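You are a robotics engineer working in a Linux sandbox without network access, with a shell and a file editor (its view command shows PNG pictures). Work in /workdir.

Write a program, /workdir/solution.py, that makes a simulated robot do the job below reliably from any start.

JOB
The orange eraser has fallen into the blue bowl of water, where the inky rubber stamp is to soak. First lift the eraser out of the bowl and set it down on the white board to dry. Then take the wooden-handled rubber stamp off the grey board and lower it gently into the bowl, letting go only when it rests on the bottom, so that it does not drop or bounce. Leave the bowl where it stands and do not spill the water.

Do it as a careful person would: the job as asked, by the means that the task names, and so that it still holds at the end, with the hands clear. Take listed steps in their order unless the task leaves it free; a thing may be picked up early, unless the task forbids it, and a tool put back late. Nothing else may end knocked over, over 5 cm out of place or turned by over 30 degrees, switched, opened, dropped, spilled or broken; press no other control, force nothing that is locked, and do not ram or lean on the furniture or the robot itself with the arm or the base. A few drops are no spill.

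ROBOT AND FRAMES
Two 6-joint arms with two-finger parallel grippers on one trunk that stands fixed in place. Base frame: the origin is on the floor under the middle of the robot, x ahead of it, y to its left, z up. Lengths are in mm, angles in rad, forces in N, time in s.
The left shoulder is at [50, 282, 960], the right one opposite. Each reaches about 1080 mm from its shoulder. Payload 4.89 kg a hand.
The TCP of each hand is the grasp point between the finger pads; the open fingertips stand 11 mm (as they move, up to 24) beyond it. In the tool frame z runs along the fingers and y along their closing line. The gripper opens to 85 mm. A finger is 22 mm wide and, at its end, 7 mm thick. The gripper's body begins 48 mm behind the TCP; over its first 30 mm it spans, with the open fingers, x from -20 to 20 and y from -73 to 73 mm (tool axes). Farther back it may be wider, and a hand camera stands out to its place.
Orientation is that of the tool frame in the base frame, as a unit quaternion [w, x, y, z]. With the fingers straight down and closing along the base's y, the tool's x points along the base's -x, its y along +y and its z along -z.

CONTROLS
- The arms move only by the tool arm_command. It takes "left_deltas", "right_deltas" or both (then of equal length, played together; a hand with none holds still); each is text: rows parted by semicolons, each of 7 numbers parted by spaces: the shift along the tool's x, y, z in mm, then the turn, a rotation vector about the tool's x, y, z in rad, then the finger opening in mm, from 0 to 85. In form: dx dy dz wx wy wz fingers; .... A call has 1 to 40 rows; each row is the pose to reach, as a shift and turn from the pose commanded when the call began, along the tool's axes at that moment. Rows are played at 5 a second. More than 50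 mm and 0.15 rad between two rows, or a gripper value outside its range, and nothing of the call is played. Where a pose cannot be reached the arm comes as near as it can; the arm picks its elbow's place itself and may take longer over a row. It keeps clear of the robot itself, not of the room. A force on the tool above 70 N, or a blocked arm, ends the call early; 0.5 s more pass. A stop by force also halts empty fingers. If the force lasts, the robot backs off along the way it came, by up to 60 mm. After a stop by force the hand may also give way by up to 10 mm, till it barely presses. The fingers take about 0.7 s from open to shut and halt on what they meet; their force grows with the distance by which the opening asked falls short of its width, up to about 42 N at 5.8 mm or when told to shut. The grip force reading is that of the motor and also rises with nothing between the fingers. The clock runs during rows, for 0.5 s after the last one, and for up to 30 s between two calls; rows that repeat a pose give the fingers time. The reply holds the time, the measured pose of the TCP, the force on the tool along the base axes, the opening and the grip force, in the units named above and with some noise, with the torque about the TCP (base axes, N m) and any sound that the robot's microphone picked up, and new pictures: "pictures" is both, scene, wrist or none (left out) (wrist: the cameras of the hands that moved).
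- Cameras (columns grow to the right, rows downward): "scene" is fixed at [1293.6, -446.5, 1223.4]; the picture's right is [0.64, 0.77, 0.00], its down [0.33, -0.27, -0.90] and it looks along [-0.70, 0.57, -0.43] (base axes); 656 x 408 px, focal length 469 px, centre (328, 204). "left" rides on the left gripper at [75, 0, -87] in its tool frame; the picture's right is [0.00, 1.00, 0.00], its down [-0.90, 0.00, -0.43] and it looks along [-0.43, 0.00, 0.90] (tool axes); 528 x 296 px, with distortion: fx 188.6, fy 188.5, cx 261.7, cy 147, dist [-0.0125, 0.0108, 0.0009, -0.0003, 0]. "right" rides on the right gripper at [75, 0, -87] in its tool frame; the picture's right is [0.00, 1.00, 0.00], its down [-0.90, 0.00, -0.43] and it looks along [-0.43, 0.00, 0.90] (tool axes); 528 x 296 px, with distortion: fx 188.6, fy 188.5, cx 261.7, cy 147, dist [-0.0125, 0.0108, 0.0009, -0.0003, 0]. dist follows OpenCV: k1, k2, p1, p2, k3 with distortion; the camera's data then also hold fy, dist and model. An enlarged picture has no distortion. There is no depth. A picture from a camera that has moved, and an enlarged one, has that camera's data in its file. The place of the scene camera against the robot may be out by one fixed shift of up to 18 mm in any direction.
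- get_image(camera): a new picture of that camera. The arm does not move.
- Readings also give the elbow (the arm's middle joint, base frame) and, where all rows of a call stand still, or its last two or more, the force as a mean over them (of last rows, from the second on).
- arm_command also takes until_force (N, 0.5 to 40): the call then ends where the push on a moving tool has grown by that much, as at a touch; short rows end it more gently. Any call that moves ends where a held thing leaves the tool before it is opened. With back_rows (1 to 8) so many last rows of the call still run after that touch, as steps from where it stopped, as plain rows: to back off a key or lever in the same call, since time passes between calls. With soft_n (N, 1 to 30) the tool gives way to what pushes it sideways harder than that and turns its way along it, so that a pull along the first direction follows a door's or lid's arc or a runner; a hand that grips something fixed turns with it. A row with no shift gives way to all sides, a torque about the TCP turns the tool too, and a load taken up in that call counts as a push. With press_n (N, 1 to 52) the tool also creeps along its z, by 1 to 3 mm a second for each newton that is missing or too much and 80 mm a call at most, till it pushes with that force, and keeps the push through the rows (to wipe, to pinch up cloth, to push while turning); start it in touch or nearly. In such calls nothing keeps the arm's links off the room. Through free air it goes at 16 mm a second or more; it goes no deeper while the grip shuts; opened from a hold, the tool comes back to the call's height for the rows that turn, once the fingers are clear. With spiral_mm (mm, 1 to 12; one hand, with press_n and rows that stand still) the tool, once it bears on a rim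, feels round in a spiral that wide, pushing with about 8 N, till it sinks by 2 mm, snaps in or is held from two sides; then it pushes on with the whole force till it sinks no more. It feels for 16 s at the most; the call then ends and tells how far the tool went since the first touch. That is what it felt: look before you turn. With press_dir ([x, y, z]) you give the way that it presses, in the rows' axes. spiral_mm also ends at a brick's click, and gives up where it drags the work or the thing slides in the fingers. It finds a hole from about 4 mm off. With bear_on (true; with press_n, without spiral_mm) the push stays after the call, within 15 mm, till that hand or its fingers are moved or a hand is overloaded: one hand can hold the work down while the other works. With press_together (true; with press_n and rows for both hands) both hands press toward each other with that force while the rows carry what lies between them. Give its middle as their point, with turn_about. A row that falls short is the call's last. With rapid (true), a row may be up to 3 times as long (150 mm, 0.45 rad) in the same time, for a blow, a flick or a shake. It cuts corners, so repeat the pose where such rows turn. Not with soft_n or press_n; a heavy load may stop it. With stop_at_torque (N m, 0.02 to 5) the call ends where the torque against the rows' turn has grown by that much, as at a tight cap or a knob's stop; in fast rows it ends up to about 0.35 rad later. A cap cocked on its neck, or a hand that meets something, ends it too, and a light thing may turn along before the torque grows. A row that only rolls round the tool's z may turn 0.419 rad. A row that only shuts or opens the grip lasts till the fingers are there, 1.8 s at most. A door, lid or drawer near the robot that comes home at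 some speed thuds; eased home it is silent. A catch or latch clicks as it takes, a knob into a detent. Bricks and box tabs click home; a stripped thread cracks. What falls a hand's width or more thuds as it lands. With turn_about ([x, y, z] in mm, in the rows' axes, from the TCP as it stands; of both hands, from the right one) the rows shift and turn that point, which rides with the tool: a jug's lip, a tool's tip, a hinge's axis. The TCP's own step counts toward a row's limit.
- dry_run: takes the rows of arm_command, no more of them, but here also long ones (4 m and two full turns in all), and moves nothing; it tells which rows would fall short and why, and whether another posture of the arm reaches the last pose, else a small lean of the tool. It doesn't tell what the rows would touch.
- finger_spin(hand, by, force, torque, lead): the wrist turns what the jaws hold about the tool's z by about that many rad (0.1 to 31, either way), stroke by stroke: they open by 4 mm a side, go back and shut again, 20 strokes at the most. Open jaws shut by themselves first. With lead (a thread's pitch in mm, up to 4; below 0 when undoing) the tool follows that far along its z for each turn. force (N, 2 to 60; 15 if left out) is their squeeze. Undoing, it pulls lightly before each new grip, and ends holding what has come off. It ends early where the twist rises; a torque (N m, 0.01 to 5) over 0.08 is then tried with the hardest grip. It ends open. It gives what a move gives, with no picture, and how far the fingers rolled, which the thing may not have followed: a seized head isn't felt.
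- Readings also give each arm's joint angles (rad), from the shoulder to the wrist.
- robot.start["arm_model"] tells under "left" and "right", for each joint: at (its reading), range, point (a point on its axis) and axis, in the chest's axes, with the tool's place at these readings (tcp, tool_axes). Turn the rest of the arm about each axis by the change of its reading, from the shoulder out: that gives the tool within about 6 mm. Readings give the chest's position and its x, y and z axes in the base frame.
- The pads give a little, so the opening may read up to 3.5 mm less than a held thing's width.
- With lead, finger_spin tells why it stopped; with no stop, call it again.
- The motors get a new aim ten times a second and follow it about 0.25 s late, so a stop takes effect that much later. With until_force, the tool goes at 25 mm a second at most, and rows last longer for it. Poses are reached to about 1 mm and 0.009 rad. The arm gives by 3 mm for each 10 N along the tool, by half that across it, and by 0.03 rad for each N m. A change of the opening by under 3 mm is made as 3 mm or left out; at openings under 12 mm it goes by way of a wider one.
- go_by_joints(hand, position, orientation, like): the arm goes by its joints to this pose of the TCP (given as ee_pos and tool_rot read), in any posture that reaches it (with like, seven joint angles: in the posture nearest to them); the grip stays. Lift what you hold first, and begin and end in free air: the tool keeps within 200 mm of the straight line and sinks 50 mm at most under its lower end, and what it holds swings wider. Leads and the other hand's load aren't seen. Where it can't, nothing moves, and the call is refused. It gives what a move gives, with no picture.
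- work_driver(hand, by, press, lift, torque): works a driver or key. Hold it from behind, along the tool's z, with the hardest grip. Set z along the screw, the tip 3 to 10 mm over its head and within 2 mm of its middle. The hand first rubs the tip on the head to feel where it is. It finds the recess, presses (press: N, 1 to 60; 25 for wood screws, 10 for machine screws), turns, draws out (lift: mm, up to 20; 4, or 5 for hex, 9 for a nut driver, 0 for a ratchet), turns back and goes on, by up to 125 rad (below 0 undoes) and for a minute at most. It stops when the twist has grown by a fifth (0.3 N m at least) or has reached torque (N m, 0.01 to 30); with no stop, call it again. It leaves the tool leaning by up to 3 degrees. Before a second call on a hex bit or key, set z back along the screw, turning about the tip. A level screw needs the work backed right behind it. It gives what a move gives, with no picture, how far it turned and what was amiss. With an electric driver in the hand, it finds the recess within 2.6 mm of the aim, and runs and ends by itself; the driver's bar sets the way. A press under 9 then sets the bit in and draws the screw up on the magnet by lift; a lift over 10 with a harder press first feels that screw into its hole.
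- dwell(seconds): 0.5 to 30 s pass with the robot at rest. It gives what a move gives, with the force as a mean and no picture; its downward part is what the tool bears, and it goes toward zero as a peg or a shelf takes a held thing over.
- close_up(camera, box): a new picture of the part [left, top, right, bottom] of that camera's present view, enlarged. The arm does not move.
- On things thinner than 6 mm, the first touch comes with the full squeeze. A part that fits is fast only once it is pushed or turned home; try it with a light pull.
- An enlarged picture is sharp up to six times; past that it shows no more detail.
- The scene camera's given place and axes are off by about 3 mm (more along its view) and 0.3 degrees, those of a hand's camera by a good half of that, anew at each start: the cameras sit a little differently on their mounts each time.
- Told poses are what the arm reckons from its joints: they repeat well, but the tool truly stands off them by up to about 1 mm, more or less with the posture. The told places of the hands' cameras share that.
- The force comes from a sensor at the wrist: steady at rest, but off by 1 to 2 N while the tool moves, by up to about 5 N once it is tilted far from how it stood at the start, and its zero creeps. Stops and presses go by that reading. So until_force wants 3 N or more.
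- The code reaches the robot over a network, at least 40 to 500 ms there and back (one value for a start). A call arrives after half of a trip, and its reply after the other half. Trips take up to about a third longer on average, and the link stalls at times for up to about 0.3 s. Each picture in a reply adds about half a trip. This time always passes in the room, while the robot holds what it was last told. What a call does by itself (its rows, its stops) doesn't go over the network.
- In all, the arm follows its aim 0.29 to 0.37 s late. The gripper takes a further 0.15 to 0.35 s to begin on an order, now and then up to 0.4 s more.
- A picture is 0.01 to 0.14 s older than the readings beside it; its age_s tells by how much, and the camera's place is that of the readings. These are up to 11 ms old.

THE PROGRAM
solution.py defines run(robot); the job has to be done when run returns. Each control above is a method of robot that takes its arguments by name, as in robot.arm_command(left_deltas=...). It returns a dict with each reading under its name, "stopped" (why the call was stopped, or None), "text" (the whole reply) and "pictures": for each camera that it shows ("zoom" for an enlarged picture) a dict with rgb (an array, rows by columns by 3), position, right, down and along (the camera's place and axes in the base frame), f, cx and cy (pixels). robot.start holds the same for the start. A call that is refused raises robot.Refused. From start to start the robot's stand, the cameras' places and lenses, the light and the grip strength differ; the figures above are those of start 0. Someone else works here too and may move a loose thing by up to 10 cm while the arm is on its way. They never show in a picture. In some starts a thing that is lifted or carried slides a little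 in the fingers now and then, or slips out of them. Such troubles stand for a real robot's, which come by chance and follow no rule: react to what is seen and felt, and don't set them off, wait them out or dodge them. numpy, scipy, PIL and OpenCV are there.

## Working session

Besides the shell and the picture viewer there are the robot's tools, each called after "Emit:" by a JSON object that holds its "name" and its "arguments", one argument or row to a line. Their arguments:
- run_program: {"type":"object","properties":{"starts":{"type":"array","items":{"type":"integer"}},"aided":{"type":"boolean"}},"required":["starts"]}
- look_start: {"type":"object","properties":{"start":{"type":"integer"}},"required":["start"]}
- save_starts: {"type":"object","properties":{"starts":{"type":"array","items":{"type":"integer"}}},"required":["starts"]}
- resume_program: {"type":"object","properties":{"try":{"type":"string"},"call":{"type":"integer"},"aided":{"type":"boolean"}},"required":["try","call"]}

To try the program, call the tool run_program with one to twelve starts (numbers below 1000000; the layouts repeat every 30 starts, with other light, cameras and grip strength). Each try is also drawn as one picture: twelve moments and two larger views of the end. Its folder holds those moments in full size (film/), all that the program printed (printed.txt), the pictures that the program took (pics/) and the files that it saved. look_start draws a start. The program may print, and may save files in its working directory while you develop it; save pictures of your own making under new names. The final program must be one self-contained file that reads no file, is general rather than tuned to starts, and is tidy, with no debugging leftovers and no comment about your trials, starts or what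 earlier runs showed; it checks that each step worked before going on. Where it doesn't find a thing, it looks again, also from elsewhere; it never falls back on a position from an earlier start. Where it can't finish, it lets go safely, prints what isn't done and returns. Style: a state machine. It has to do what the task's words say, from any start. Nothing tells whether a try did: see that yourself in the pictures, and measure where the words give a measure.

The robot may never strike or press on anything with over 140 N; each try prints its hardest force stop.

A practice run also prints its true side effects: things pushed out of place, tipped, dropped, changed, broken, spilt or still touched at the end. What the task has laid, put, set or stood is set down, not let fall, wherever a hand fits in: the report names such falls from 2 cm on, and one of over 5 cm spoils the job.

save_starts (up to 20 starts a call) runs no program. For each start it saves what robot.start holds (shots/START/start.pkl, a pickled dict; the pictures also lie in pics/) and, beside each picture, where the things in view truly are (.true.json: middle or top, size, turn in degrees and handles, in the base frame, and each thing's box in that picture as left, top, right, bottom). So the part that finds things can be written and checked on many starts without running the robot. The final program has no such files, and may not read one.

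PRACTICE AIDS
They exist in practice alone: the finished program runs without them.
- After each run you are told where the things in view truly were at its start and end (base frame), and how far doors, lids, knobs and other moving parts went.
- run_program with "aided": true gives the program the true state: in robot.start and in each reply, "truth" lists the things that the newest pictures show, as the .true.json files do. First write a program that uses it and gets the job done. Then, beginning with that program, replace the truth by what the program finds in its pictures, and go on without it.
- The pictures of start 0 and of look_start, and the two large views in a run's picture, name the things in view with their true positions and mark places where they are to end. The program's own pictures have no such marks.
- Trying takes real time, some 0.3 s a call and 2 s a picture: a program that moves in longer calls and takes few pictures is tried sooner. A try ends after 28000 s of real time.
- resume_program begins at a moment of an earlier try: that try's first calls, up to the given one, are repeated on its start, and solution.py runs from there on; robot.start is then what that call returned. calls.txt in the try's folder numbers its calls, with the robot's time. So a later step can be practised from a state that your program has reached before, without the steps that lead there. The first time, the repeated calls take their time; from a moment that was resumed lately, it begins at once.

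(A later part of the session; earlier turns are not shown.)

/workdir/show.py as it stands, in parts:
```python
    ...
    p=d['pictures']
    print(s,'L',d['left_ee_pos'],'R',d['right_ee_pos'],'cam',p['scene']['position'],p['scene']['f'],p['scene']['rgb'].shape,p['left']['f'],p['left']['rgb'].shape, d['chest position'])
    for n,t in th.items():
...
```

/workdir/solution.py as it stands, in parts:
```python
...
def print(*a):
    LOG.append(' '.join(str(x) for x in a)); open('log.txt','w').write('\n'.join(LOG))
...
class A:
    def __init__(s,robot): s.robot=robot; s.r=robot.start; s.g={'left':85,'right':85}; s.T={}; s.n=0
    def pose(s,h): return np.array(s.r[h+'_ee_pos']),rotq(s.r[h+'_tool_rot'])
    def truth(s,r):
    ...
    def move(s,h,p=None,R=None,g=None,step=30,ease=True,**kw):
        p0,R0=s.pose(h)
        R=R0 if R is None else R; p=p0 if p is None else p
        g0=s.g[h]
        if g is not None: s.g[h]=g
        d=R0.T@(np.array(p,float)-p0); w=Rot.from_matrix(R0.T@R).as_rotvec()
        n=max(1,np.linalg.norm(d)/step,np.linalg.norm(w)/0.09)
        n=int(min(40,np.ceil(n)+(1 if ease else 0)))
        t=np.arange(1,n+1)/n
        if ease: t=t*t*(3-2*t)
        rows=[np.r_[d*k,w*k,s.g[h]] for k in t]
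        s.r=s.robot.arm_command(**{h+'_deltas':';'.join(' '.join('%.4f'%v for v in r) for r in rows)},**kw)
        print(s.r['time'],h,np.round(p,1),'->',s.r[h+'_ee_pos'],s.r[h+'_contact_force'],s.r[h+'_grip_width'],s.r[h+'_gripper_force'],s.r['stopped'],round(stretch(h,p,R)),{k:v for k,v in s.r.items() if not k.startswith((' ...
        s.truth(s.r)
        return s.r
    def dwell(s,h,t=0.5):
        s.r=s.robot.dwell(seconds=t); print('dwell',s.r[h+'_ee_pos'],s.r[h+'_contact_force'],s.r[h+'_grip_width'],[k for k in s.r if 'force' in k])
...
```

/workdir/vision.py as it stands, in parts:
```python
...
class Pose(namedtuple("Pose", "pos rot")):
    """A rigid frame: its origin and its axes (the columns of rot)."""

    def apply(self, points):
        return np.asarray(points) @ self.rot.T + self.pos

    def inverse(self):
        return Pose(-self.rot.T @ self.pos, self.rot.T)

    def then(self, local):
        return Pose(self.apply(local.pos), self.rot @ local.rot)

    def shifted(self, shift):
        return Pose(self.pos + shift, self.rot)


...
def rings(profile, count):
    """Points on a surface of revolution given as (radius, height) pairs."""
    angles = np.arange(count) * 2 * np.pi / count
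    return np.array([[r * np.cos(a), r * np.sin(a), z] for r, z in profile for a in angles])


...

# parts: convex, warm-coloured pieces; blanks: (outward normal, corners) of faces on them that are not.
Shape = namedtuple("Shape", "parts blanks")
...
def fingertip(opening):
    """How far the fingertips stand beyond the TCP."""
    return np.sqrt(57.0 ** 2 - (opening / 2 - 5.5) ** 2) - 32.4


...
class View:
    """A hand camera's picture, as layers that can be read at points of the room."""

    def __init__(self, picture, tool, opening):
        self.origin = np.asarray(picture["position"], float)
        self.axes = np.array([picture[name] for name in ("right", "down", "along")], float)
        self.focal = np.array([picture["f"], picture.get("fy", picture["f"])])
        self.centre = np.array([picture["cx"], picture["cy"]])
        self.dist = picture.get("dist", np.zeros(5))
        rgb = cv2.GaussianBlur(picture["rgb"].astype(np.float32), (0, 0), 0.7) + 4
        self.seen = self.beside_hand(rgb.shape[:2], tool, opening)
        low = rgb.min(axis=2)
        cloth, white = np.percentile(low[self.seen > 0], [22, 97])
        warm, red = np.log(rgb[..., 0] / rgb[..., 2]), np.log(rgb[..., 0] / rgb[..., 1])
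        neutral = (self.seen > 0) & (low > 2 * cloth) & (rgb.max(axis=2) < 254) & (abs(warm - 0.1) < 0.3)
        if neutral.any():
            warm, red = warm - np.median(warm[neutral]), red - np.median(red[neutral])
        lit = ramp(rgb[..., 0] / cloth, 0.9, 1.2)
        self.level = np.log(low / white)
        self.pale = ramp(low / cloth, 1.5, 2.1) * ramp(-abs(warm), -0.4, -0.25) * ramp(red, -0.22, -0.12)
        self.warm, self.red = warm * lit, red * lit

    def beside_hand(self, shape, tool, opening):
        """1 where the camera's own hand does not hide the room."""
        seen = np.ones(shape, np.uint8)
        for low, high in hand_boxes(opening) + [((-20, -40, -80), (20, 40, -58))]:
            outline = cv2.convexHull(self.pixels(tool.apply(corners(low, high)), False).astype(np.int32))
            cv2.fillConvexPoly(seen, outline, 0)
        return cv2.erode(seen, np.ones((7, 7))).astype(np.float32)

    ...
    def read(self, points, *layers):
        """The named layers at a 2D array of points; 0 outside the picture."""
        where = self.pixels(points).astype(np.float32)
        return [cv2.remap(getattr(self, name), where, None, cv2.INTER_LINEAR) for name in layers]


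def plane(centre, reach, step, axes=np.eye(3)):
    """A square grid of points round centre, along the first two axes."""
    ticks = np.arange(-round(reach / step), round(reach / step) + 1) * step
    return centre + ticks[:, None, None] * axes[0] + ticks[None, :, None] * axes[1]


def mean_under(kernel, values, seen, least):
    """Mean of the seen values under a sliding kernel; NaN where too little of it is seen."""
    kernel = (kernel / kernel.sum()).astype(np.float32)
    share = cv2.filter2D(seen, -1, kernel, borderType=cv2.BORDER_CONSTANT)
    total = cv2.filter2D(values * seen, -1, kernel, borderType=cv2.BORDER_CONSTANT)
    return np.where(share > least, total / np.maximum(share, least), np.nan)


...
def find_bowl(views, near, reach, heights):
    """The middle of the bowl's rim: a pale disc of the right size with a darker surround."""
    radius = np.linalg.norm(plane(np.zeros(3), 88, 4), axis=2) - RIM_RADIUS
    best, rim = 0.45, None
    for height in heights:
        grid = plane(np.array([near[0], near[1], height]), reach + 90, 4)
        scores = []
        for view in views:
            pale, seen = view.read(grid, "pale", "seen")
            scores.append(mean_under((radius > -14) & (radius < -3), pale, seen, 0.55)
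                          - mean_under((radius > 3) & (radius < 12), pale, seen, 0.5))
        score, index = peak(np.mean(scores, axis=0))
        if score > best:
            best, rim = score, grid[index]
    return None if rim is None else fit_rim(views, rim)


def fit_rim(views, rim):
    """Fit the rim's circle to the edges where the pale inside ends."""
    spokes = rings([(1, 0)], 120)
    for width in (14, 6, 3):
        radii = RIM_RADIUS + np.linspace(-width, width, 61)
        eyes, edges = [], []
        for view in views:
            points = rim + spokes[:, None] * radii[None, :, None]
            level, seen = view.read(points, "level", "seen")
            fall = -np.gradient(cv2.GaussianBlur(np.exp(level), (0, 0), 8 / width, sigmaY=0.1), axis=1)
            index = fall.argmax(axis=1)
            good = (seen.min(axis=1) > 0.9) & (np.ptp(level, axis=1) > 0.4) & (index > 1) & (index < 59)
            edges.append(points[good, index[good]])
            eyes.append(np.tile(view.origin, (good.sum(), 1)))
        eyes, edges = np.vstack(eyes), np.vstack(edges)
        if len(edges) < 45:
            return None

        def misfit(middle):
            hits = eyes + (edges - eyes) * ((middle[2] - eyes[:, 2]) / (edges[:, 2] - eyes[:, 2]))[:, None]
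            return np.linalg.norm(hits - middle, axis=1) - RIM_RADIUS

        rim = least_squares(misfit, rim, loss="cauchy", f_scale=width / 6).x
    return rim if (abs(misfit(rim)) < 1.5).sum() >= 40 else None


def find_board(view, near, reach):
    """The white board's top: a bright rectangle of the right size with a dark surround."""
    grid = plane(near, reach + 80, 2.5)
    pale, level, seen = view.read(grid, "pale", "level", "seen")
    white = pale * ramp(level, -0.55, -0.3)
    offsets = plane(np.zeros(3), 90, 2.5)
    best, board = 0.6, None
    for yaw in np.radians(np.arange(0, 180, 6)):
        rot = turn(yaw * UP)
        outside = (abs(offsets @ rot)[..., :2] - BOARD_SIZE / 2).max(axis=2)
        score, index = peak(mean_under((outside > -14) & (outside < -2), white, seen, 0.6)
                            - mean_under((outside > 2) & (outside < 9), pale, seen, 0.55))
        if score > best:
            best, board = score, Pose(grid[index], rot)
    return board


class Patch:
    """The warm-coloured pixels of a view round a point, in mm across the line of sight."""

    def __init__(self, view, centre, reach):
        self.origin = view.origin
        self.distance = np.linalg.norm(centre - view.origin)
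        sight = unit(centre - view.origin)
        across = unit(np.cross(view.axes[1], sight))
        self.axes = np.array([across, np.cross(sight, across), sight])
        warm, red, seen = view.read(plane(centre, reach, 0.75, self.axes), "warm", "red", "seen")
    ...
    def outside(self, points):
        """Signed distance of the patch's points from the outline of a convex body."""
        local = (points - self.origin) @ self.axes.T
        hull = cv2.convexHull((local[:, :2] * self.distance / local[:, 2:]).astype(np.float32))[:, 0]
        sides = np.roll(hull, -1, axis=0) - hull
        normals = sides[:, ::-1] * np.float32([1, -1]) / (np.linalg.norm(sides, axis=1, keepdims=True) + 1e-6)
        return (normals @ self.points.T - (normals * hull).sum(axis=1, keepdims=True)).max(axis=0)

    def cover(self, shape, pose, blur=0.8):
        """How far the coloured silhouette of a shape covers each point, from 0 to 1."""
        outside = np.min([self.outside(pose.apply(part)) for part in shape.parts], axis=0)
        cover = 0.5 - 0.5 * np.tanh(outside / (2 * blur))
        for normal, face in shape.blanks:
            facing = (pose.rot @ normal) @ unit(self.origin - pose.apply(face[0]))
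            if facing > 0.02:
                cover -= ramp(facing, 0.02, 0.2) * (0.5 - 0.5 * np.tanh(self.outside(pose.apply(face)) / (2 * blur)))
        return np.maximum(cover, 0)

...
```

View /tmp/a.png

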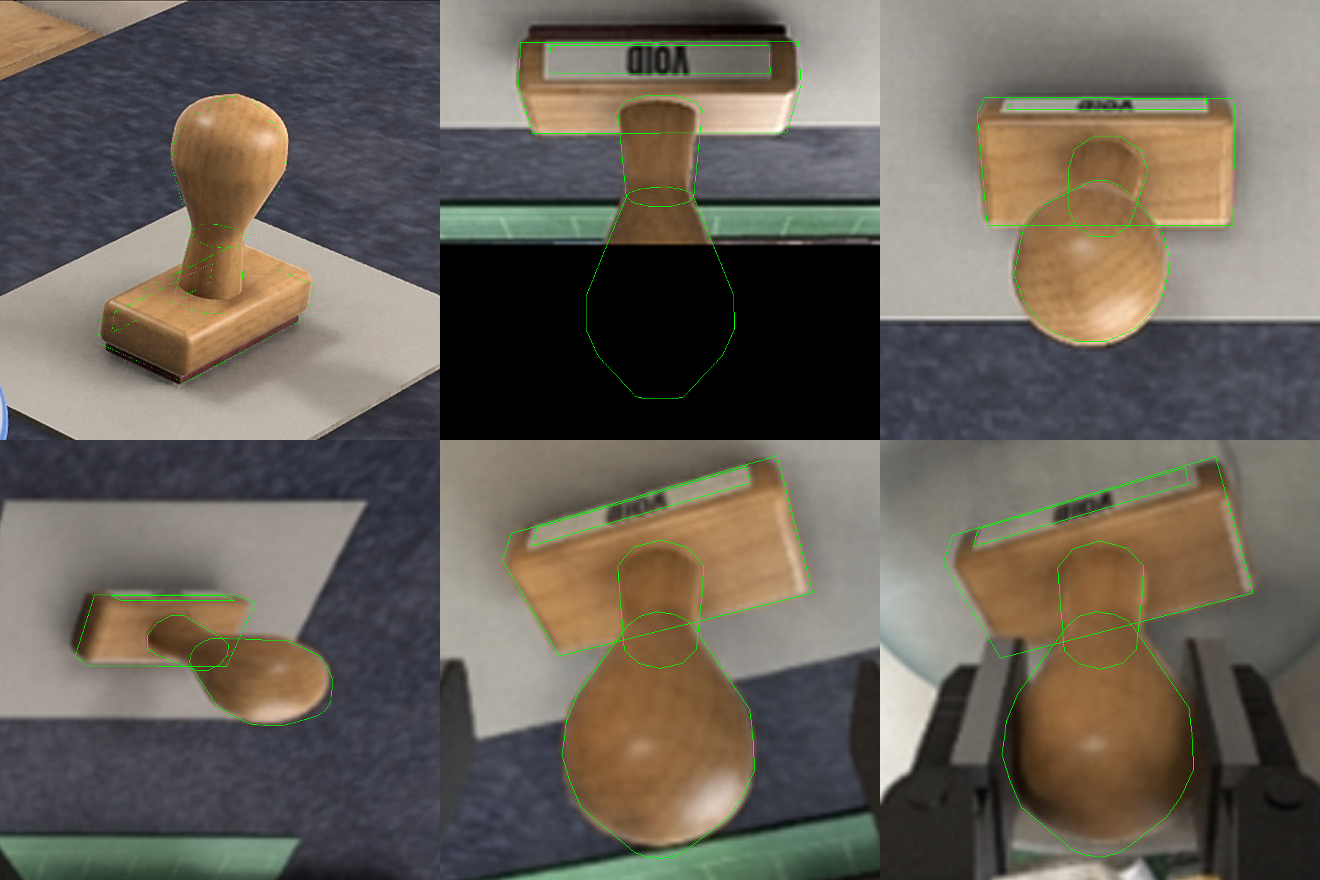

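```bash
cd /workdir; cat > main.py <<'E'
"""Lift the eraser out of the bowl onto the white board, then stand the rubber stamp in the bowl.

Things are found with the hand cameras, by fitting their known shapes to the pictures. Heights are
confirmed by touch. A state machine (Worker) takes each of the two things through the same steps.
Lengths are in mm, angles in rad and forces in N; places are in the base frame unless said otherwise.
"""
import itertools
from collections import namedtuple

import cv2
import numpy as np
from scipy.optimize import least_squares
from scipy.spatial.transform import Rotation

# ---------------------------------------------------------------------------------------- geometry

UP = np.array([0.0, 0.0, 1.0])
FINGERS_DOWN = np.diag([-1.0, 1.0, -1.0])


class Pose(namedtuple("Pose", "pos rot")):
    """A rigid frame: its origin and its axes (the columns of rot)."""

    def apply(self, points):
        return np.asarray(points) @ self.rot.T + self.pos

    def inverse(self):
        return Pose(-self.rot.T @ self.pos, self.rot.T)

    def then(self, local):
        return Pose(self.apply(local.pos), self.rot @ local.rot)

    def shifted(self, shift):
        return Pose(self.pos + shift, self.rot)


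def turn(vector):
    return Rotation.from_rotvec(vector).as_matrix()


def unit(vector):
    return vector / np.linalg.norm(vector)


def apart(a, b):
    """Horizontal distance."""
    return np.linalg.norm((a - b)[..., :2], axis=-1)


def angle_between(rot_a, rot_b):
    return np.arccos(np.clip((np.trace(rot_a.T @ rot_b) - 1) / 2, -1, 1))


def tilt_of(pose):
    return np.arccos(np.clip(pose.rot[2, 2], -1, 1))


def tool_rot(yaw, pitch=0.0, roll=0.0):
    """Fingers down and leaning by pitch towards the heading yaw; they close across that heading."""
    return Rotation.from_euler("ZYX", [yaw, -pitch, roll]).as_matrix() @ FINGERS_DOWN


def tool_angles(rot):
    return Rotation.from_matrix(rot @ FINGERS_DOWN).as_euler("ZYX") * [1, -1, 1]


def ramp(value, low, high):
    return np.clip((value - low) / (high - low), 0, 1)


def corners(low, high):
    return np.array(list(itertools.product(*zip(low, high))), float)


def rings(profile, count):
    """Points on a surface of revolution given as (radius, height) pairs."""
    angles = np.arange(count) * 2 * np.pi / count
    return np.array([[r * np.cos(a), r * np.sin(a), z] for r, z in profile for a in angles])


def plane(centre, reach, step, axes=np.eye(3)):
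    """A square grid of points round centre, along the first two axes."""
    ticks = np.arange(-round(reach / step), round(reach / step) + 1) * step
    return centre + ticks[:, None, None] * axes[0] + ticks[None, :, None] * axes[1]


# ------------------------------------------------------------------------- the things and the hand

BOARD_SIZE = np.array([125.0, 85.0])
BOARD_THICKNESS = 2.0
RIM_RADIUS = 73.5
BOWL_HEIGHT = 68.0
BOWL_WALL = np.array([(33.5, 8), (41, 12.5), (48, 19), (55, 28), (61.5, 39), (68, 54), (72, 68)])
BOWL_FLOOR = BOWL_WALL[0, 1]
CLEAR_HEIGHT = 95.0  # above the table: higher than the bowl and the standing stamp


class Shape(namedtuple("Shape", "name body parts blanks centre size redness rests")):
    """A thing in its own frame.

    body: points on its outside. parts: its convex, warm-coloured pieces. blanks: (outward normal,
    corners) of faces on them that lack the colour. centre, size: a ball round the coloured pieces.
    redness: the range of its hue. rests: the turns (rotation vectors) in which it can lie on a plane.
    """


# The origin is the middle of the orange sleeve; the bare end points along -x.
ERASER = Shape(
    name="eraser",
    body=corners((-42, -11, -6), (20, 11, 6)),
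    parts=[corners((-19.5, -11.3, -6.2), (19.5, 11.3, 6.2))],
    blanks=[((end, 0, 0), corners((19.5 * end, -11.3, -6.2), (19.5 * end, 11.3, 6.2))) for end in (-1, 1)],
    centre=np.zeros(3), size=42, redness=(0.5, 0.85),
    rests=[(0, 0, 0), (np.pi / 2, 0, 0)])
ERASER_MIDDLE = np.array([-11.0, 0.0, 0.0])

# The origin is the middle of the knob, z runs from the rubber to the knob, the label faces +y.
KNOB = rings([(7.4, -27), (15.4, -6), (15.6, 1.5), (13, 8), (5, 15)], 14)
STAMP = Shape(
    name="stamp",
    body=np.vstack([KNOB, corners((-31, -16, -58), (31, 16, -45)), corners((-29, -14, -62), (29, 14, -58))]),
    parts=[corners((-30.6, -15.2, -57.5), (30.6, 15.2, -46.5)), rings([(9, -46.5), (7.4, -27)], 10), KNOB],
    blanks=[((0, 1, 0), corners((-24, 15.2, -57), (24, 15.2, -49.5)))],
    centre=np.array([0.0, 0.0, -27.0]), size=64, redness=(0.25, 0.52),
    rests=[(0, 0, 0), (np.pi / 2, 0, 0), (-np.pi / 2, 0, 0), (0, 1.92, 0)])
STAMP_FOOT = np.array([0.0, 0.0, -62.0])

PALM = ((-20, -40, -80), (20, 40, -58))
BEHIND_FINGERS = [PALM, ((-42, -42, -290), (42, 42, -80)), ((40, -24, -125), (106, 24, -76))]


def fingertip(opening):
    """How far the fingertips stand beyond the TCP."""
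    return np.sqrt(57.0 ** 2 - (opening / 2 - 5.5) ** 2) - 32.4


def finger_boxes(opening):
    """The two fingers as boxes (low corner, high corner) in the tool frame, the two tips first."""
    inner, tip = opening / 2, fingertip(opening)
    finger = [((-11, inner, tip - 15), (11, inner + 8, tip)),
              ((-11, inner, tip - 40), (11, inner + 14, tip - 15)),
              ((-15, inner, tip - 58), (15, inner + 25, tip - 40)),
              ((-20, inner, -80), (20, 52 + opening / 4, tip - 58))]
    return [box for (x0, y0, z0), (x1, y1, z1) in finger
            for box in (((x0, y0, z0), (x1, y1, z1)), ((x0, -y1, z0), (x1, -y0, z1)))]


def box_points(boxes):
    return np.vstack([corners(*box) for box in boxes])


# ------------------------------------------------------------------------------------------ vision

class View:
    """A hand camera's picture, as layers that can be read at points of the room."""

    def __init__(self, picture, tool, opening):
        self.origin = np.asarray(picture["position"], float)
        self.axes = np.array([picture[name] for name in ("right", "down", "along")], float)
        self.focal = np.array([picture["f"], picture.get("fy", picture["f"])])
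        self.centre = np.array([picture["cx"], picture["cy"]])
        self.dist = picture.get("dist", np.zeros(5))
        rgb = cv2.GaussianBlur(picture["rgb"].astype(np.float32), (0, 0), 0.7) + 4
        self.seen = self.beside_hand(rgb.shape[:2], tool, opening)
        low = rgb.min(axis=2)
        cloth, white = np.percentile(low[self.seen > 0], [22, 97])
        warm, red = np.log(rgb[..., 0] / rgb[..., 2]), np.log(rgb[..., 0] / rgb[..., 1])
        neutral = (self.seen > 0) & (low > 2 * cloth) & (rgb.max(axis=2) < 254) & (abs(warm - 0.1) < 0.3)
        if neutral.any():  # take out the colour cast
            warm, red = warm - np.median(warm[neutral]), red - np.median(red[neutral])
        lit = ramp(rgb[..., 0] / cloth, 0.9, 1.2)
        self.level = np.log(low / white)
        self.pale = ramp(low / cloth, 1.5, 2.1) * ramp(-abs(warm), -0.4, -0.25) * ramp(red, -0.22, -0.12)
        self.coloured = ramp(warm * lit, 0.2, 0.32)
        self.redness = self.coloured * red / np.maximum(warm, 0.2)

    def beside_hand(self, shape, tool, opening):
        """1 where the camera's own hand does not hide the room."""
        seen = np.ones(shape, np.uint8)
        for box in finger_boxes(opening) + [PALM]:
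            outline = self.pixels(tool.apply(corners(*box)), distort=False).astype(np.int32)
            cv2.fillConvexPoly(seen, cv2.convexHull(outline), 0)
        return cv2.erode(seen, np.ones((7, 7))).astype(np.float32)

    def pixels(self, points, distort=True):
        local = (points - self.origin) @ self.axes.T
        flat = np.clip(local[..., :2] / np.maximum(local[..., 2:], 1), -9, 9)
        if distort:
            k1, k2, p1, p2, k3 = self.dist
            x, y = flat[..., 0], flat[..., 1]
            r2 = np.minimum(x * x + y * y, 4)
            gain = 1 + r2 * (k1 + r2 * (k2 + r2 * k3))
            flat = np.stack([x * gain + 2 * p1 * x * y + p2 * (r2 + 2 * x * x),
                             y * gain + 2 * p2 * x * y + p1 * (r2 + 2 * y * y)], axis=-1)
        return flat * self.focal + self.centre

    def read(self, points, *layers):
        """The named layers at a 2D array of points; 0 outside the picture."""
        where = self.pixels(points).astype(np.float32)
        return [cv2.remap(getattr(self, name).astype(np.float32), where, None, cv2.INTER_LINEAR)
                for name in layers]


def mean_under(kernel, values, seen, least):
    """Mean of the seen values under a sliding kernel; NaN where too little of it is seen."""
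    kernel = (kernel / kernel.sum()).astype(np.float32)
    share = cv2.filter2D(seen, -1, kernel, borderType=cv2.BORDER_CONSTANT)
    total = cv2.filter2D(values * seen, -1, kernel, borderType=cv2.BORDER_CONSTANT)
    return np.where(share > least, total / np.maximum(share, least), np.nan)


def peak(score):
    score = np.nan_to_num(score, nan=-1)
    index = np.unravel_index(score.argmax(), score.shape)
    return score[index], index


def find_bowl(views, near, reach, heights):
    """The middle of the bowl's rim: a pale disc of the right size with a darker surround."""
    radius = np.linalg.norm(plane(np.zeros(3), 88, 4), axis=2) - RIM_RADIUS
    best, rim = 0.45, None
    for height in heights:
        grid = plane(np.array([near[0], near[1], height]), reach + 90, 4)
        scores = []
        for view in views:
            pale, seen = view.read(grid, "pale", "seen")
            scores.append(mean_under((radius > -14) & (radius < -3), pale, seen, 0.55)
                          - mean_under((radius > 3) & (radius < 12), pale, seen, 0.5))
        score, index = peak(np.mean(scores, axis=0))
        if score > best:
            best, rim = score, grid[index]
    return None if rim is None else fit_rim(views, rim)


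def fit_rim(views, rim):
    """Fit the rim's circle to the edges where the pale inside ends."""

    def misfit(middle):
        hits = eyes + (edges - eyes) * ((middle[2] - eyes[:, 2]) / (edges[:, 2] - eyes[:, 2]))[:, None]
        return np.linalg.norm(hits - middle, axis=1) - RIM_RADIUS

    spokes = rings([(1, 0)], 120)
    for width in (14, 6, 3):
        points = rim + spokes[:, None] * (RIM_RADIUS + np.linspace(-width, width, 61))[None, :, None]
        eyes, edges = [], []
        for view in views:
            level, seen = view.read(points, "level", "seen")
            smooth = cv2.GaussianBlur(np.exp(level), (0, 0), 8 / width, sigmaY=0.1)
            index = np.gradient(smooth, axis=1).argmin(axis=1)
            good = (seen.min(axis=1) > 0.9) & (np.ptp(level, axis=1) > 0.4) & (index > 1) & (index < 59)
            edges.append(points[good, index[good]])
            eyes.append(np.tile(view.origin, (good.sum(), 1)))
        eyes, edges = np.vstack(eyes), np.vstack(edges)
        if len(edges) < 45:
            return None
        rim = least_squares(misfit, rim, loss="cauchy", f_scale=width / 6).x
    return rim if (abs(misfit(rim)) < 1.5).sum() >= 40 else None


def find_board(views, near, reach):
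    """The white board's top: a bright rectangle of the right size with a dark surround."""
    grid = plane(near, reach + 80, 2.5)
    offsets = plane(np.zeros(3), 90, 2.5)
    best, board = 0.6, None
    for view in views:
        pale, level, seen = view.read(grid, "pale", "level", "seen")
        white = pale * ramp(level, -0.55, -0.3)
        for yaw in np.radians(np.arange(0, 180, 6)):
            rot = turn(yaw * UP)
            outside = (abs(offsets @ rot)[..., :2] - BOARD_SIZE / 2).max(axis=2)
            score, index = peak(mean_under((outside > -14) & (outside < -2), white, seen, 0.6)
                                - mean_under((outside > 2) & (outside < 9), pale, seen, 0.55))
            if score > best:
                best, board = score, Pose(grid[index], rot)
    return board


class Patch:
    """The warm-coloured pixels of a view round a point, in mm across the line of sight."""

    def __init__(self, view, centre, reach):
        self.origin = view.origin
        self.distance = np.linalg.norm(centre - view.origin)
        sight = unit(centre - view.origin)
        across = unit(np.cross(view.axes[1], sight))
        self.axes = np.array([across, np.cross(sight, across), sight])
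        layers = view.read(plane(centre, reach, 0.75, self.axes), "coloured", "redness", "seen")
        mask, redness, seen = [cv2.GaussianBlur(layer, (0, 0), 1.7)[::3, ::3] for layer in layers]
        seen = seen > 0.8
        self.blobs = cv2.connectedComponents((mask > 0.5).astype(np.uint8))[1][seen]
        self.points = plane(np.zeros(3), reach, 0.75)[::3, ::3, :2][seen].astype(np.float32)
        self.mask, self.redness = mask[seen], redness[seen]

    def outside(self, points):
        """Signed distance of the patch's points from the outline of a convex body."""
        local = (points - self.origin) @ self.axes.T
        hull = cv2.convexHull((local[:, :2] * self.distance / local[:, 2:]).astype(np.float32))[:, 0]
        sides = np.roll(hull, -1, axis=0) - hull
        normals = sides[:, ::-1] * np.float32([1, -1]) / (np.linalg.norm(sides, axis=1, keepdims=True) + 1e-6)
        return (normals @ self.points.T - (normals * hull).sum(axis=1, keepdims=True)).max(axis=0)

    def cover(self, shape, pose, blur=0.8):
        """How far the coloured silhouette of a shape covers each point, from 0 to 1."""

        def within(bodies):
            distance = np.min([self.outside(pose.apply(body)) for body in bodies], axis=0)
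            return 0.5 - 0.5 * np.tanh(distance / (2 * blur))

        cover = within(shape.parts)
        for normal, face in shape.blanks:
            facing = (pose.rot @ normal) @ unit(self.origin - pose.apply(face[0]))
            if facing > 0.02:
                cover -= ramp(facing, 0.02, 0.2) * within([face])
        return np.maximum(cover, 0)

    def overlap(self, shape, pose):
        """Overlap of the silhouette with the blobs that it meets, from 0 to 1; 0 if their hue is wrong."""
        cover = self.cover(shape, pose) > 0.5
        blobs = np.isin(self.blobs, self.blobs[cover]) & (self.blobs > 0)
        both = cover & blobs
        if both.sum() < 30:
            return 0.0
        redness = np.median(self.redness[both] / self.mask[both])
        return both.sum() / (cover | blobs).sum() if shape.redness[0] < redness < shape.redness[1] else 0.0


# How firmly a fit is tied to its start: three shifts, then three turns, along the base axes.
RESTING = np.array([0, 0, 3, 5, 5, 0.0])
UNTILTED = np.array([0.1, 0.1, 0.3, 5, 5, 0.02])
FREE = np.array([0.02, 0.02, 0.1, 0.1, 0.1, 0.02])

Fit = namedtuple("Fit", "pose overlap")


def fit_shape(patches, shape, start, stiffness):
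    """Shift and turn a shape until its silhouettes match the patches (damped Gauss-Newton)."""

    def posed(change):
        return Pose(start.pos + change[:3], turn(change[3:] / 30) @ start.rot)

    def misfit(change):
        pose = posed(change)
        return np.concatenate([patch.cover(shape, pose, blur) - patch.mask for patch in patches]
                              + [change * stiffness])

    change = np.zeros(6)
    for blur in (2.0, 0.8):
        damping, now = 0.05, misfit(change)
        for _ in range(15):
            slopes = np.array([misfit(change + nudge) - now for nudge in 0.1 * np.eye(6)]) / 0.1
            step = -np.linalg.solve(slopes @ slopes.T + damping * np.eye(6), slopes @ now)
            trial = misfit(change + step)
            if trial @ trial < now @ now:
                change, now = change + step, trial
            else:
                damping *= 8
            if abs(step).max() < 0.1 * blur:
                break
    pose = posed(change)
    return Fit(pose, np.mean([patch.overlap(shape, pose) for patch in patches]))


def best_fit(patches, shape, starts, stiffness, count):
    """The best of the fits from the count most promising starts."""
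    starts = sorted(starts, key=lambda start: sum(((patch.cover(shape, start, 2.0) - patch.mask) ** 2).sum()
                                                  for patch in patches))
    fits = [fit_shape(patches, shape, start, stiffness) for start in starts[:count]]
    return max(fits, key=lambda fit: fit.overlap)


def refit(view, shape, pose, stiffness):
    """Follow a thing from where it was believed to be."""
    return fit_shape([Patch(view, pose.apply(shape.centre), shape.size)], shape, pose, stiffness)


def find_blobs(view, near, reach):
    """Middles of the thing-sized warm blobs on the level of near, the nearest first."""
    grid = plane(near, reach + 50, 2)
    coloured, seen = view.read(grid, "coloured", "seen")
    _, _, stats, middles = cv2.connectedComponentsWithStats((coloured * seen > 0.5).astype(np.uint8))
    blobs = [grid[round(row), round(column)] for (column, row), area
             in zip(middles[1:], 4 * stats[1:, cv2.CC_STAT_AREA]) if 250 < area < 7000]
    return sorted((blob for blob in blobs if apart(blob, near) < reach), key=lambda blob: apart(blob, near))


def fit_blob(views, shape, blob, room):
    """The pose of a thing that shows as this blob in the first view: lying flat, else leaning."""
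    sight = (blob - views[0].origin) / (blob[2] - views[0].origin[2])

    def placed(rot):
        """The shape in this attitude on the line of sight, touching the ground."""
        middle = blob
        for _ in range(3):
            body = middle + (shape.body - shape.centre) @ rot.T
            middle = middle + sight * (room.ground(body) - body[:, 2]).max() * 0.9
        return Pose(middle - rot @ shape.centre, rot)

    def starts(turns):
        return [placed(turn(yaw * UP) @ turn(lean)) for lean in turns for yaw in np.radians(range(0, 360, 20))]

    resting = starts(shape.rests)
    patches = [Patch(view, resting[0].apply(shape.centre), shape.size) for view in views]
    fit = best_fit(patches, shape, resting, RESTING, 6)
    if len(views) > 1 and 0 < fit.overlap < 0.9:
        leans = [np.multiply(axis, angle) for axis in ((1, 0, 0), (-1, 0, 0), (0, 1, 0)) for angle in (0.5, 1.0)]
        leaning = best_fit(patches, shape, [fit.pose] + resting + starts(leans), FREE, 10)
        if leaning.overlap > fit.overlap + 0.06:
            return leaning
    return fit


def find_thing(views, shape, near, reach, room):
    """The best match for the eraser or the stamp round a place, or None."""
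    best = Fit(None, 0.68)
    for blob in find_blobs(views[0], np.array([near[0], near[1], room.table + 22]), reach)[:12]:
        fit = fit_blob(views, shape, blob, room)
        if fit.overlap > best.overlap:
            best = fit
        if best.overlap > 0.85:
            break
    return None if best.pose is None else best


def bare_end_back(view, pose, room):
    """The eraser's pose turned so that its bare end, which the sleeve's outline leaves open, is at -x."""
    options = [pose, Pose(pose.pos, pose.rot @ turn(np.pi * UP))]
    if room.in_bowl(pose.pos):
        return min(options, key=lambda option: apart(option.apply(ERASER_MIDDLE), room.rim))
    end = plane(np.array([-31.0, 0.0, 0.0]), 4, 2)
    return max(options, key=lambda option: view.read(option.apply(end) + 5 * UP, "level")[0].mean())


# ---------------------------------------------------------------------------------------- the room

class Room:
    """What is known of the table and the things on it."""

    def __init__(self):
        self.rim = None
        self.board = None
        self.things = {}

    @property
    def table(self):
        return self.rim[2] - BOWL_HEIGHT

    @property
    def bowl_floor(self):
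        return self.rim + (BOWL_FLOOR - BOWL_HEIGHT) * UP

    def in_bowl(self, point):
        """Whether a point lies in the bowl or over it, rather than beside it or under its side."""
        radius = apart(point, self.rim)
        wall = np.interp(radius, *BOWL_WALL.T)
        return (radius < RIM_RADIUS) & (point[..., 2] - self.table > np.minimum(wall - 8, 0.6 * wall))

    def ground(self, points):
        """Height of what lies under the points of one body: the bowl's inside, or the table."""
        if self.in_bowl(points.mean(axis=0)):
            return self.table + np.interp(apart(points, self.rim), *BOWL_WALL.T)
        return np.full(len(points), self.table + BOARD_THICKNESS)

    def obstacles(self, handled):
        """Points on the bowl and on the thing that is not being handled."""
        others = [pose.apply(shape.body) for shape in (ERASER, STAMP) if shape is not handled
                  for pose in [self.things.get(shape.name)] if pose is not None]
        return np.vstack([rings(BOWL_WALL + [1.5, 0], 48) + self.rim - BOWL_HEIGHT * UP] + others)

    def clearance(self, tool, opening, obstacles):
        """The least distance of the hand, fingertips aside, from the obstacles and the table."""
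        boxes = np.array(finger_boxes(opening)[2:] + BEHIND_FINGERS, float)
        local = tool.inverse().apply(obstacles)[:, None]
        gaps = np.maximum(np.maximum(boxes[:, 0] - local, local - boxes[:, 1]), 0)
        lowest = tool.apply(box_points(BEHIND_FINGERS))[:, 2].min()
        return min(np.linalg.norm(gaps, axis=2).min(), lowest - self.table - 15)

    def rise_to_clear(self, tool, opening, held=None):
        """How far a hand, with the points of what it holds (tool frame), must rise to pass over all."""
        points = box_points(finger_boxes(opening)[:2] + BEHIND_FINGERS)
        rise = self.table + CLEAR_HEIGHT - tool.apply(points)[:, 2].min()
        if held is not None:
            rise = max(rise - 10, self.rim[2] + 17 - tool.apply(held)[:, 2].min())
        return max(rise, 0.0)


# --------------------------------------------------------------------------------------- the hands

class Trouble(Exception):
    """A step did not go as planned."""


class Hand:
    """One arm with its gripper and camera."""

    def __init__(self, robot, side):
        self.robot, self.side, self.reply = robot, side, robot.start
        self.opening = 85.0
        model = robot.start["arm_model"][side]
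        joints = np.array(model["point"]) + robot.start["chest position"]
        across, tcp = np.array(model["axis"][1]), np.array(model["tcp"]) + robot.start["chest position"]
        links = np.diff(joints[[1, 3, 4]], axis=0)
        self.base = joints[0]
        self.arm_length = np.linalg.norm(links - np.outer(links @ across, across), axis=1).sum()
        self.side_offset = (joints[6] - joints[0]) @ across
        self.wrist_length = abs((joints[6] - joints[5]) @ model["axis"][5])
        self.tool_length = abs((tcp - joints[5]) @ model["axis"][6])
        self.outward = np.sign(self.base[1])
        self.parking = Pose(self.base + [490, -70 * self.outward, 140], tool_rot(0))

    @property
    def tool(self):
        w, x, y, z = self.reply[self.side + "_tool_rot"]
        return Pose(np.array(self.reply[self.side + "_ee_pos"]), Rotation.from_quat([x, y, z, w]).as_matrix())

    @property
    def width(self):
        return self.reply[self.side + "_grip_width"]

    def heading(self, point):
        """The direction of the arm's plane when the wrist is at this point."""
        x, y = (point - self.base)[:2]
        return np.arctan2(y, x) - np.arcsin(np.clip(self.side_offset / np.hypot(x, y), -1, 1))

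    def can_reach(self, tool, spare):
        """Whether the arm gets there with some length to spare and the wrist within its range."""
        wrist = tool.pos - self.tool_length * tool.rot[:, 2]
        heading = self.heading(wrist)
        cos, sin = np.cos(heading), np.sin(heading)
        x, y, z = tool.rot[:, 2]
        link = unit(np.array([-z * cos, -z * sin, x * cos + y * sin]))
        end = wrist - self.wrist_length * link - self.base
        stretch = np.hypot(end[0] * cos + end[1] * sin, end[2])
        return stretch < self.arm_length - spare and tool.rot[:, 0] @ link < 0.95 and z < -0.55

    def angles(self, tool):
        """Yaw, pitch and roll, the yaw counted from the arm's heading so that the wrist never wraps."""
        angles, heading = tool_angles(tool.rot), self.heading(tool.pos)
        angles[0] = heading + (angles[0] - heading + np.pi) % (2 * np.pi) - np.pi
        return angles

    def command(self, rows, **options):
        text = "; ".join(" ".join(f"{value:.4f}" for value in row) for row in rows)
        try:
            self.reply = self.robot.arm_command(**{self.side + "_deltas": text}, **options)
        except self.robot.Refused as refusal:
            raise Trouble(f"a move was refused: {refusal}") from None
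        return self.reply["stopped"]

    def follow(self, poses, **options):
        """Pass through one pose a row; tells why the move ended early, if it did."""
        for first in range(0, len(poses), 40):
            here = self.tool.inverse()
            steps = [here.then(pose) for pose in poses[first:first + 40]]
            stopped = self.command([[*step.pos, *Rotation.from_matrix(step.rot).as_rotvec(), self.opening]
                                    for step in steps], **options)
            if stopped:
                return stopped
        return None

    def move(self, goal, speed=140.0):
        """Go smoothly to a pose through free air."""
        start = self.tool
        first, last = self.angles(start), self.angles(goal)
        count = int(max(np.linalg.norm(goal.pos - start.pos) * 5 / speed, abs(last - first).sum() / 0.085)) + 2
        shares = np.arange(1, count + 1) / count
        stopped = self.follow([Pose(start.pos + share * (goal.pos - start.pos),
                                    tool_rot(*(first + share * (last - first))))
                               for share in shares ** 2 * (3 - 2 * shares)])
        if stopped:
            raise Trouble(stopped)
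        if np.linalg.norm(self.tool.pos - goal.pos) > 8:
            raise Trouble("the arm fell short of its goal")

    def feel(self, goal, speed, force):
        """Go straight and slowly to a pose; tells whether something stopped the hand on the way."""
        start = self.tool.pos
        count = int(np.linalg.norm(goal.pos - start) * 5 / speed) + 1
        poses = [Pose(start + (goal.pos - start) * (row + 1) / count, goal.rot) for row in range(count)]
        return self.follow(poses, until_force=force) is not None

    def grip(self, opening, rows=1):
        """Drive the fingers to an opening, in so many steps."""
        steps = np.linspace(self.width, opening, rows + 1)[1:].clip(0, 85)
        self.opening = opening
        self.command([[0] * 6 + [step] for step in steps])

    def support(self):
        """The upward force on the tool at rest."""
        self.reply = self.robot.dwell(seconds=0.6)
        return self.reply[self.side + "_contact_force"][2]

    def look(self):
        picture = self.robot.get_image(camera=self.side)["pictures"][self.side]
        return View(picture, self.tool, self.width)

    def viewpoint(self, point, sideways=0.0, distance=180.0):
        """The most upright pose from which the camera sees a point clear of the fingers, or None."""
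        for pitch in np.arange(0.1, 0.75, 0.05):
            rot = tool_rot(self.heading(point), pitch)
            tool = Pose(point - rot @ [28, sideways, distance], rot)
            if self.can_reach(tool, 15):
                return tool
        return None


# ---------------------------------------------------------------------------------------- planning

# width: of the thing between the pads. depth: how far the fingertips are to pass the gripped point.
Grasp = namedtuple("Grasp", "cost point rot width depth")
Plan = namedtuple("Plan", "hand hover tool opening width targets final")
LEANS = sorted(np.arange(-0.9, 0.91, 0.05), key=abs)


def eraser_grasps(pose):
    """Across the eraser's middle or, if nothing else fits, end to end."""
    along = np.arctan2(pose.rot[1, 0], pose.rot[0, 0])
    middle = pose.apply(ERASER_MIDDLE)
    for yaw, penalty in ((0, 0), (np.pi, 0), (np.pi / 2, 0.5), (-np.pi / 2, 0.5)):
        for pitch, roll in itertools.product(LEANS, np.arange(-0.15, 0.16, 0.05)):
            width = np.ptp(pose.apply(ERASER.body) @ tool_rot(along + yaw)[:, 1])
            yield Grasp(penalty + pitch ** 2 + 4 * roll ** 2, middle, tool_rot(along + yaw, pitch, roll), width, 12)


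def stamp_grasps(pose):
    """By the knob, with the pads parallel to the stamp's axis."""
    axis = pose.rot[:, 2]
    towards = np.arctan2(axis[1], axis[0])
    yaws = np.radians(range(0, 360, 10)) if tilt_of(pose) < 0.12 else (towards, towards + np.pi)
    for yaw, pitch in itertools.product(yaws, LEANS):
        rot = tool_rot(yaw, pitch)
        yield Grasp(pitch ** 2 + 2 * (1 + rot[:, 2] @ axis), pose.pos, rot, 31, 22)


def on_board(room, pose):
    """Poses of the eraser in the middle of the board, on the face that is now its lowest."""
    length = unit(pose.rot[:, 0] * [1, 1, 0])
    level = Rotation.align_vectors([length], [pose.rot[:, 0]])[0].as_matrix() @ pose.rot
    height = -(ERASER.body @ level.T)[:, 2].min()
    for yaw in np.radians(range(0, 360, 15)):
        rot = turn(yaw * UP) @ level
        crosswise = abs(rot[:, 0] @ room.board.rot[:, 1])
        yield crosswise, Pose(room.board.pos + height * UP - rot @ ERASER_MIDDLE, rot)


def in_bowl(room, pose):
    """Poses of the stamp upright in the middle of the bowl."""
    upright = Rotation.align_vectors([UP], [pose.rot[:, 2]])[0].as_matrix() @ pose.rot
    for yaw in np.radians(range(0, 360, 10)):
        yield 0.0, Pose(room.bowl_floor - STAMP_FOOT, turn(yaw * UP) @ upright)


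def lying_at(spot, hand):
    """Poses of the fallen stamp at a free spot, turned so that the hand can come from the knob's end."""

    def targets(room, pose):
        for yaw in np.radians(range(0, 360, 10)):
            rot = turn(yaw * UP) @ pose.rot
            heading = hand.heading(spot)
            away = rot[:2, 2] @ [np.cos(heading), np.sin(heading)] / np.linalg.norm(rot[:2, 2])
            if away < -0.4:
                body = (STAMP.body - STAMP.centre) @ rot.T
                height = room.table + BOARD_THICKNESS - body[:, 2].min()
                yield 2 * abs(away + 0.75), Pose(np.array([spot[0], spot[1], height]) - rot @ STAMP.centre, rot)

    return targets


def plan_put(room, hand, shape, tool, pose, targets, opening, spare):
    """The tool pose that brings a thing, now at pose with the tool at tool, to its handiest target."""
    hold = pose.inverse().then(tool)
    held = hold.inverse().apply(shape.body)
    options = [(penalty, target.then(hold)) for penalty, target in targets(room, pose)]
    options.sort(key=lambda option: option[0] + 0.2 * angle_between(option[1].rot, tool.rot))
    for _, put in options:
        if (hand.can_reach(put, spare)
                and hand.can_reach(put.shifted(room.rise_to_clear(put, opening, held) * UP), spare)
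                and room.clearance(put, opening, room.obstacles(shape)) > spare / 3):
            return put
    return None


def plan_pick(room, hand, shape, grasps, targets, final):
    """The best grasp that this hand can make, and from which it can go on to a target, or None."""
    pose, obstacles = room.things[shape.name], room.obstacles(shape)

    def cost(grasp):
        wrist_turn = hand.angles(Pose(grasp.point, grasp.rot))[0] - hand.heading(grasp.point)
        return grasp.cost + 0.02 * wrist_turn ** 2

    for grasp in sorted(grasps(pose), key=cost):
        opening = min(grasp.width + 20, 85)
        along = grasp.rot[:, 2]
        tool = Pose(grasp.point + (grasp.depth - fingertip(opening)) * along, grasp.rot)
        tips = box_points(finger_boxes(opening)[:2])
        backed = 0
        while backed < 20 and (tool.apply(tips)[:, 2] - room.ground(tool.apply(tips))).min() < (shape is STAMP) * 4:
            tool, backed = tool.shifted(-along), backed + 1
        if grasp.depth - backed < (4 if shape is STAMP else -3) or not hand.can_reach(tool, 16):
            continue
        rise = room.rise_to_clear(tool, opening, tool.inverse().apply(pose.apply(shape.body)))
        for way_out in (UP, along / along[2]):
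            hover = tool.shifted(rise * way_out)
            if (hand.can_reach(hover, 16)
                    and all(room.clearance(tool.shifted(share * rise * way_out), opening, obstacles) > 5
                            for share in (0, 0.25, 0.5, 0.75))):
                if plan_put(room, hand, shape, tool, pose, targets, opening, 16) is not None:
                    return cost(grasp), Plan(hand, hover, tool, opening, grasp.width, targets, final)
                break
    return None


# ----------------------------------------------------------------------------------- state machine

Job = namedtuple("Job", "shape grasps targets text")
JOBS = [Job(ERASER, eraser_grasps, on_board, "the eraser is not set down on the white board"),
        Job(STAMP, stamp_grasps, in_bowl, "the stamp is not standing in the bowl")]
MOST_TROUBLES = 14
MOST_STEPS = 200


class Worker:
    """Each state is a method that does one step, checks it and returns the next state."""

    def __init__(self, robot):
        self.hands = [Hand(robot, "left"), Hand(robot, "right")]
        self.hand = None
        self.room = Room()
        self.job = JOBS[0]
        self.set_down = set()  # names of the things that this robot has put in their places
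        self.free_spot = None  # where the stamp stood
        self.plan = None
        self.hold = None  # pose of the held thing in the tool frame
        self.put = None
        self.surveys = 0
        self.troubles = 0

    def run(self):
        state = self.survey
        for _ in range(MOST_STEPS):
            try:
                state = state()
            except Trouble as trouble:
                print(f"{self.job.shape.name}, {state.__name__}: {trouble}")
                self.troubles += 1
                state = self.recover
            if state is None:
                print("Done: the eraser lies on the white board and the stamp stands in the bowl.")
                return
            if self.troubles > MOST_TROUBLES:
                break
        self.give_up()

    # helpers

    @property
    def thing(self):
        return self.room.things[self.job.shape.name]

    @property
    def held(self):
        return None if self.hold is None else self.hold.apply(self.job.shape.body)

    def rise(self, hand):
        """Take a hand straight up until it is over everything."""
        if self.room.rim is not None:
            rise = self.room.rise_to_clear(hand.tool, hand.width, self.held)
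            if rise > 3:
                hand.move(hand.tool.shifted(rise * UP), 45)

    def park(self, hand):
        if np.linalg.norm(hand.tool.pos - hand.parking.pos) > 20:
            self.rise(hand)
            hand.move(hand.parking)

    def use(self, hand):
        """Work with this hand, the other one out of the way."""
        for other in self.hands:
            if other is not hand:
                self.park(other)
        self.hand = hand

    def look_from(self, point, sideways=0.0, distance=180.0):
        tool = self.hand.viewpoint(np.array([point[0], point[1], self.room.table + 15]), sideways, distance)
        if tool is None:
            raise Trouble("no place to look from is within reach")
        self.hand.move(tool, 140 if self.hold is None else 70)
        return self.hand.look()

    def see_bowl(self, view):
        """Update the bowl from a view; tells whether it shows."""
        rim = find_bowl([view], self.room.rim, 120, [self.room.rim[2]])
        if rim is None or abs(rim[2] - self.room.rim[2]) > 15:
            return False
        self.room.rim = rim
        return True

    def see_board(self, view):
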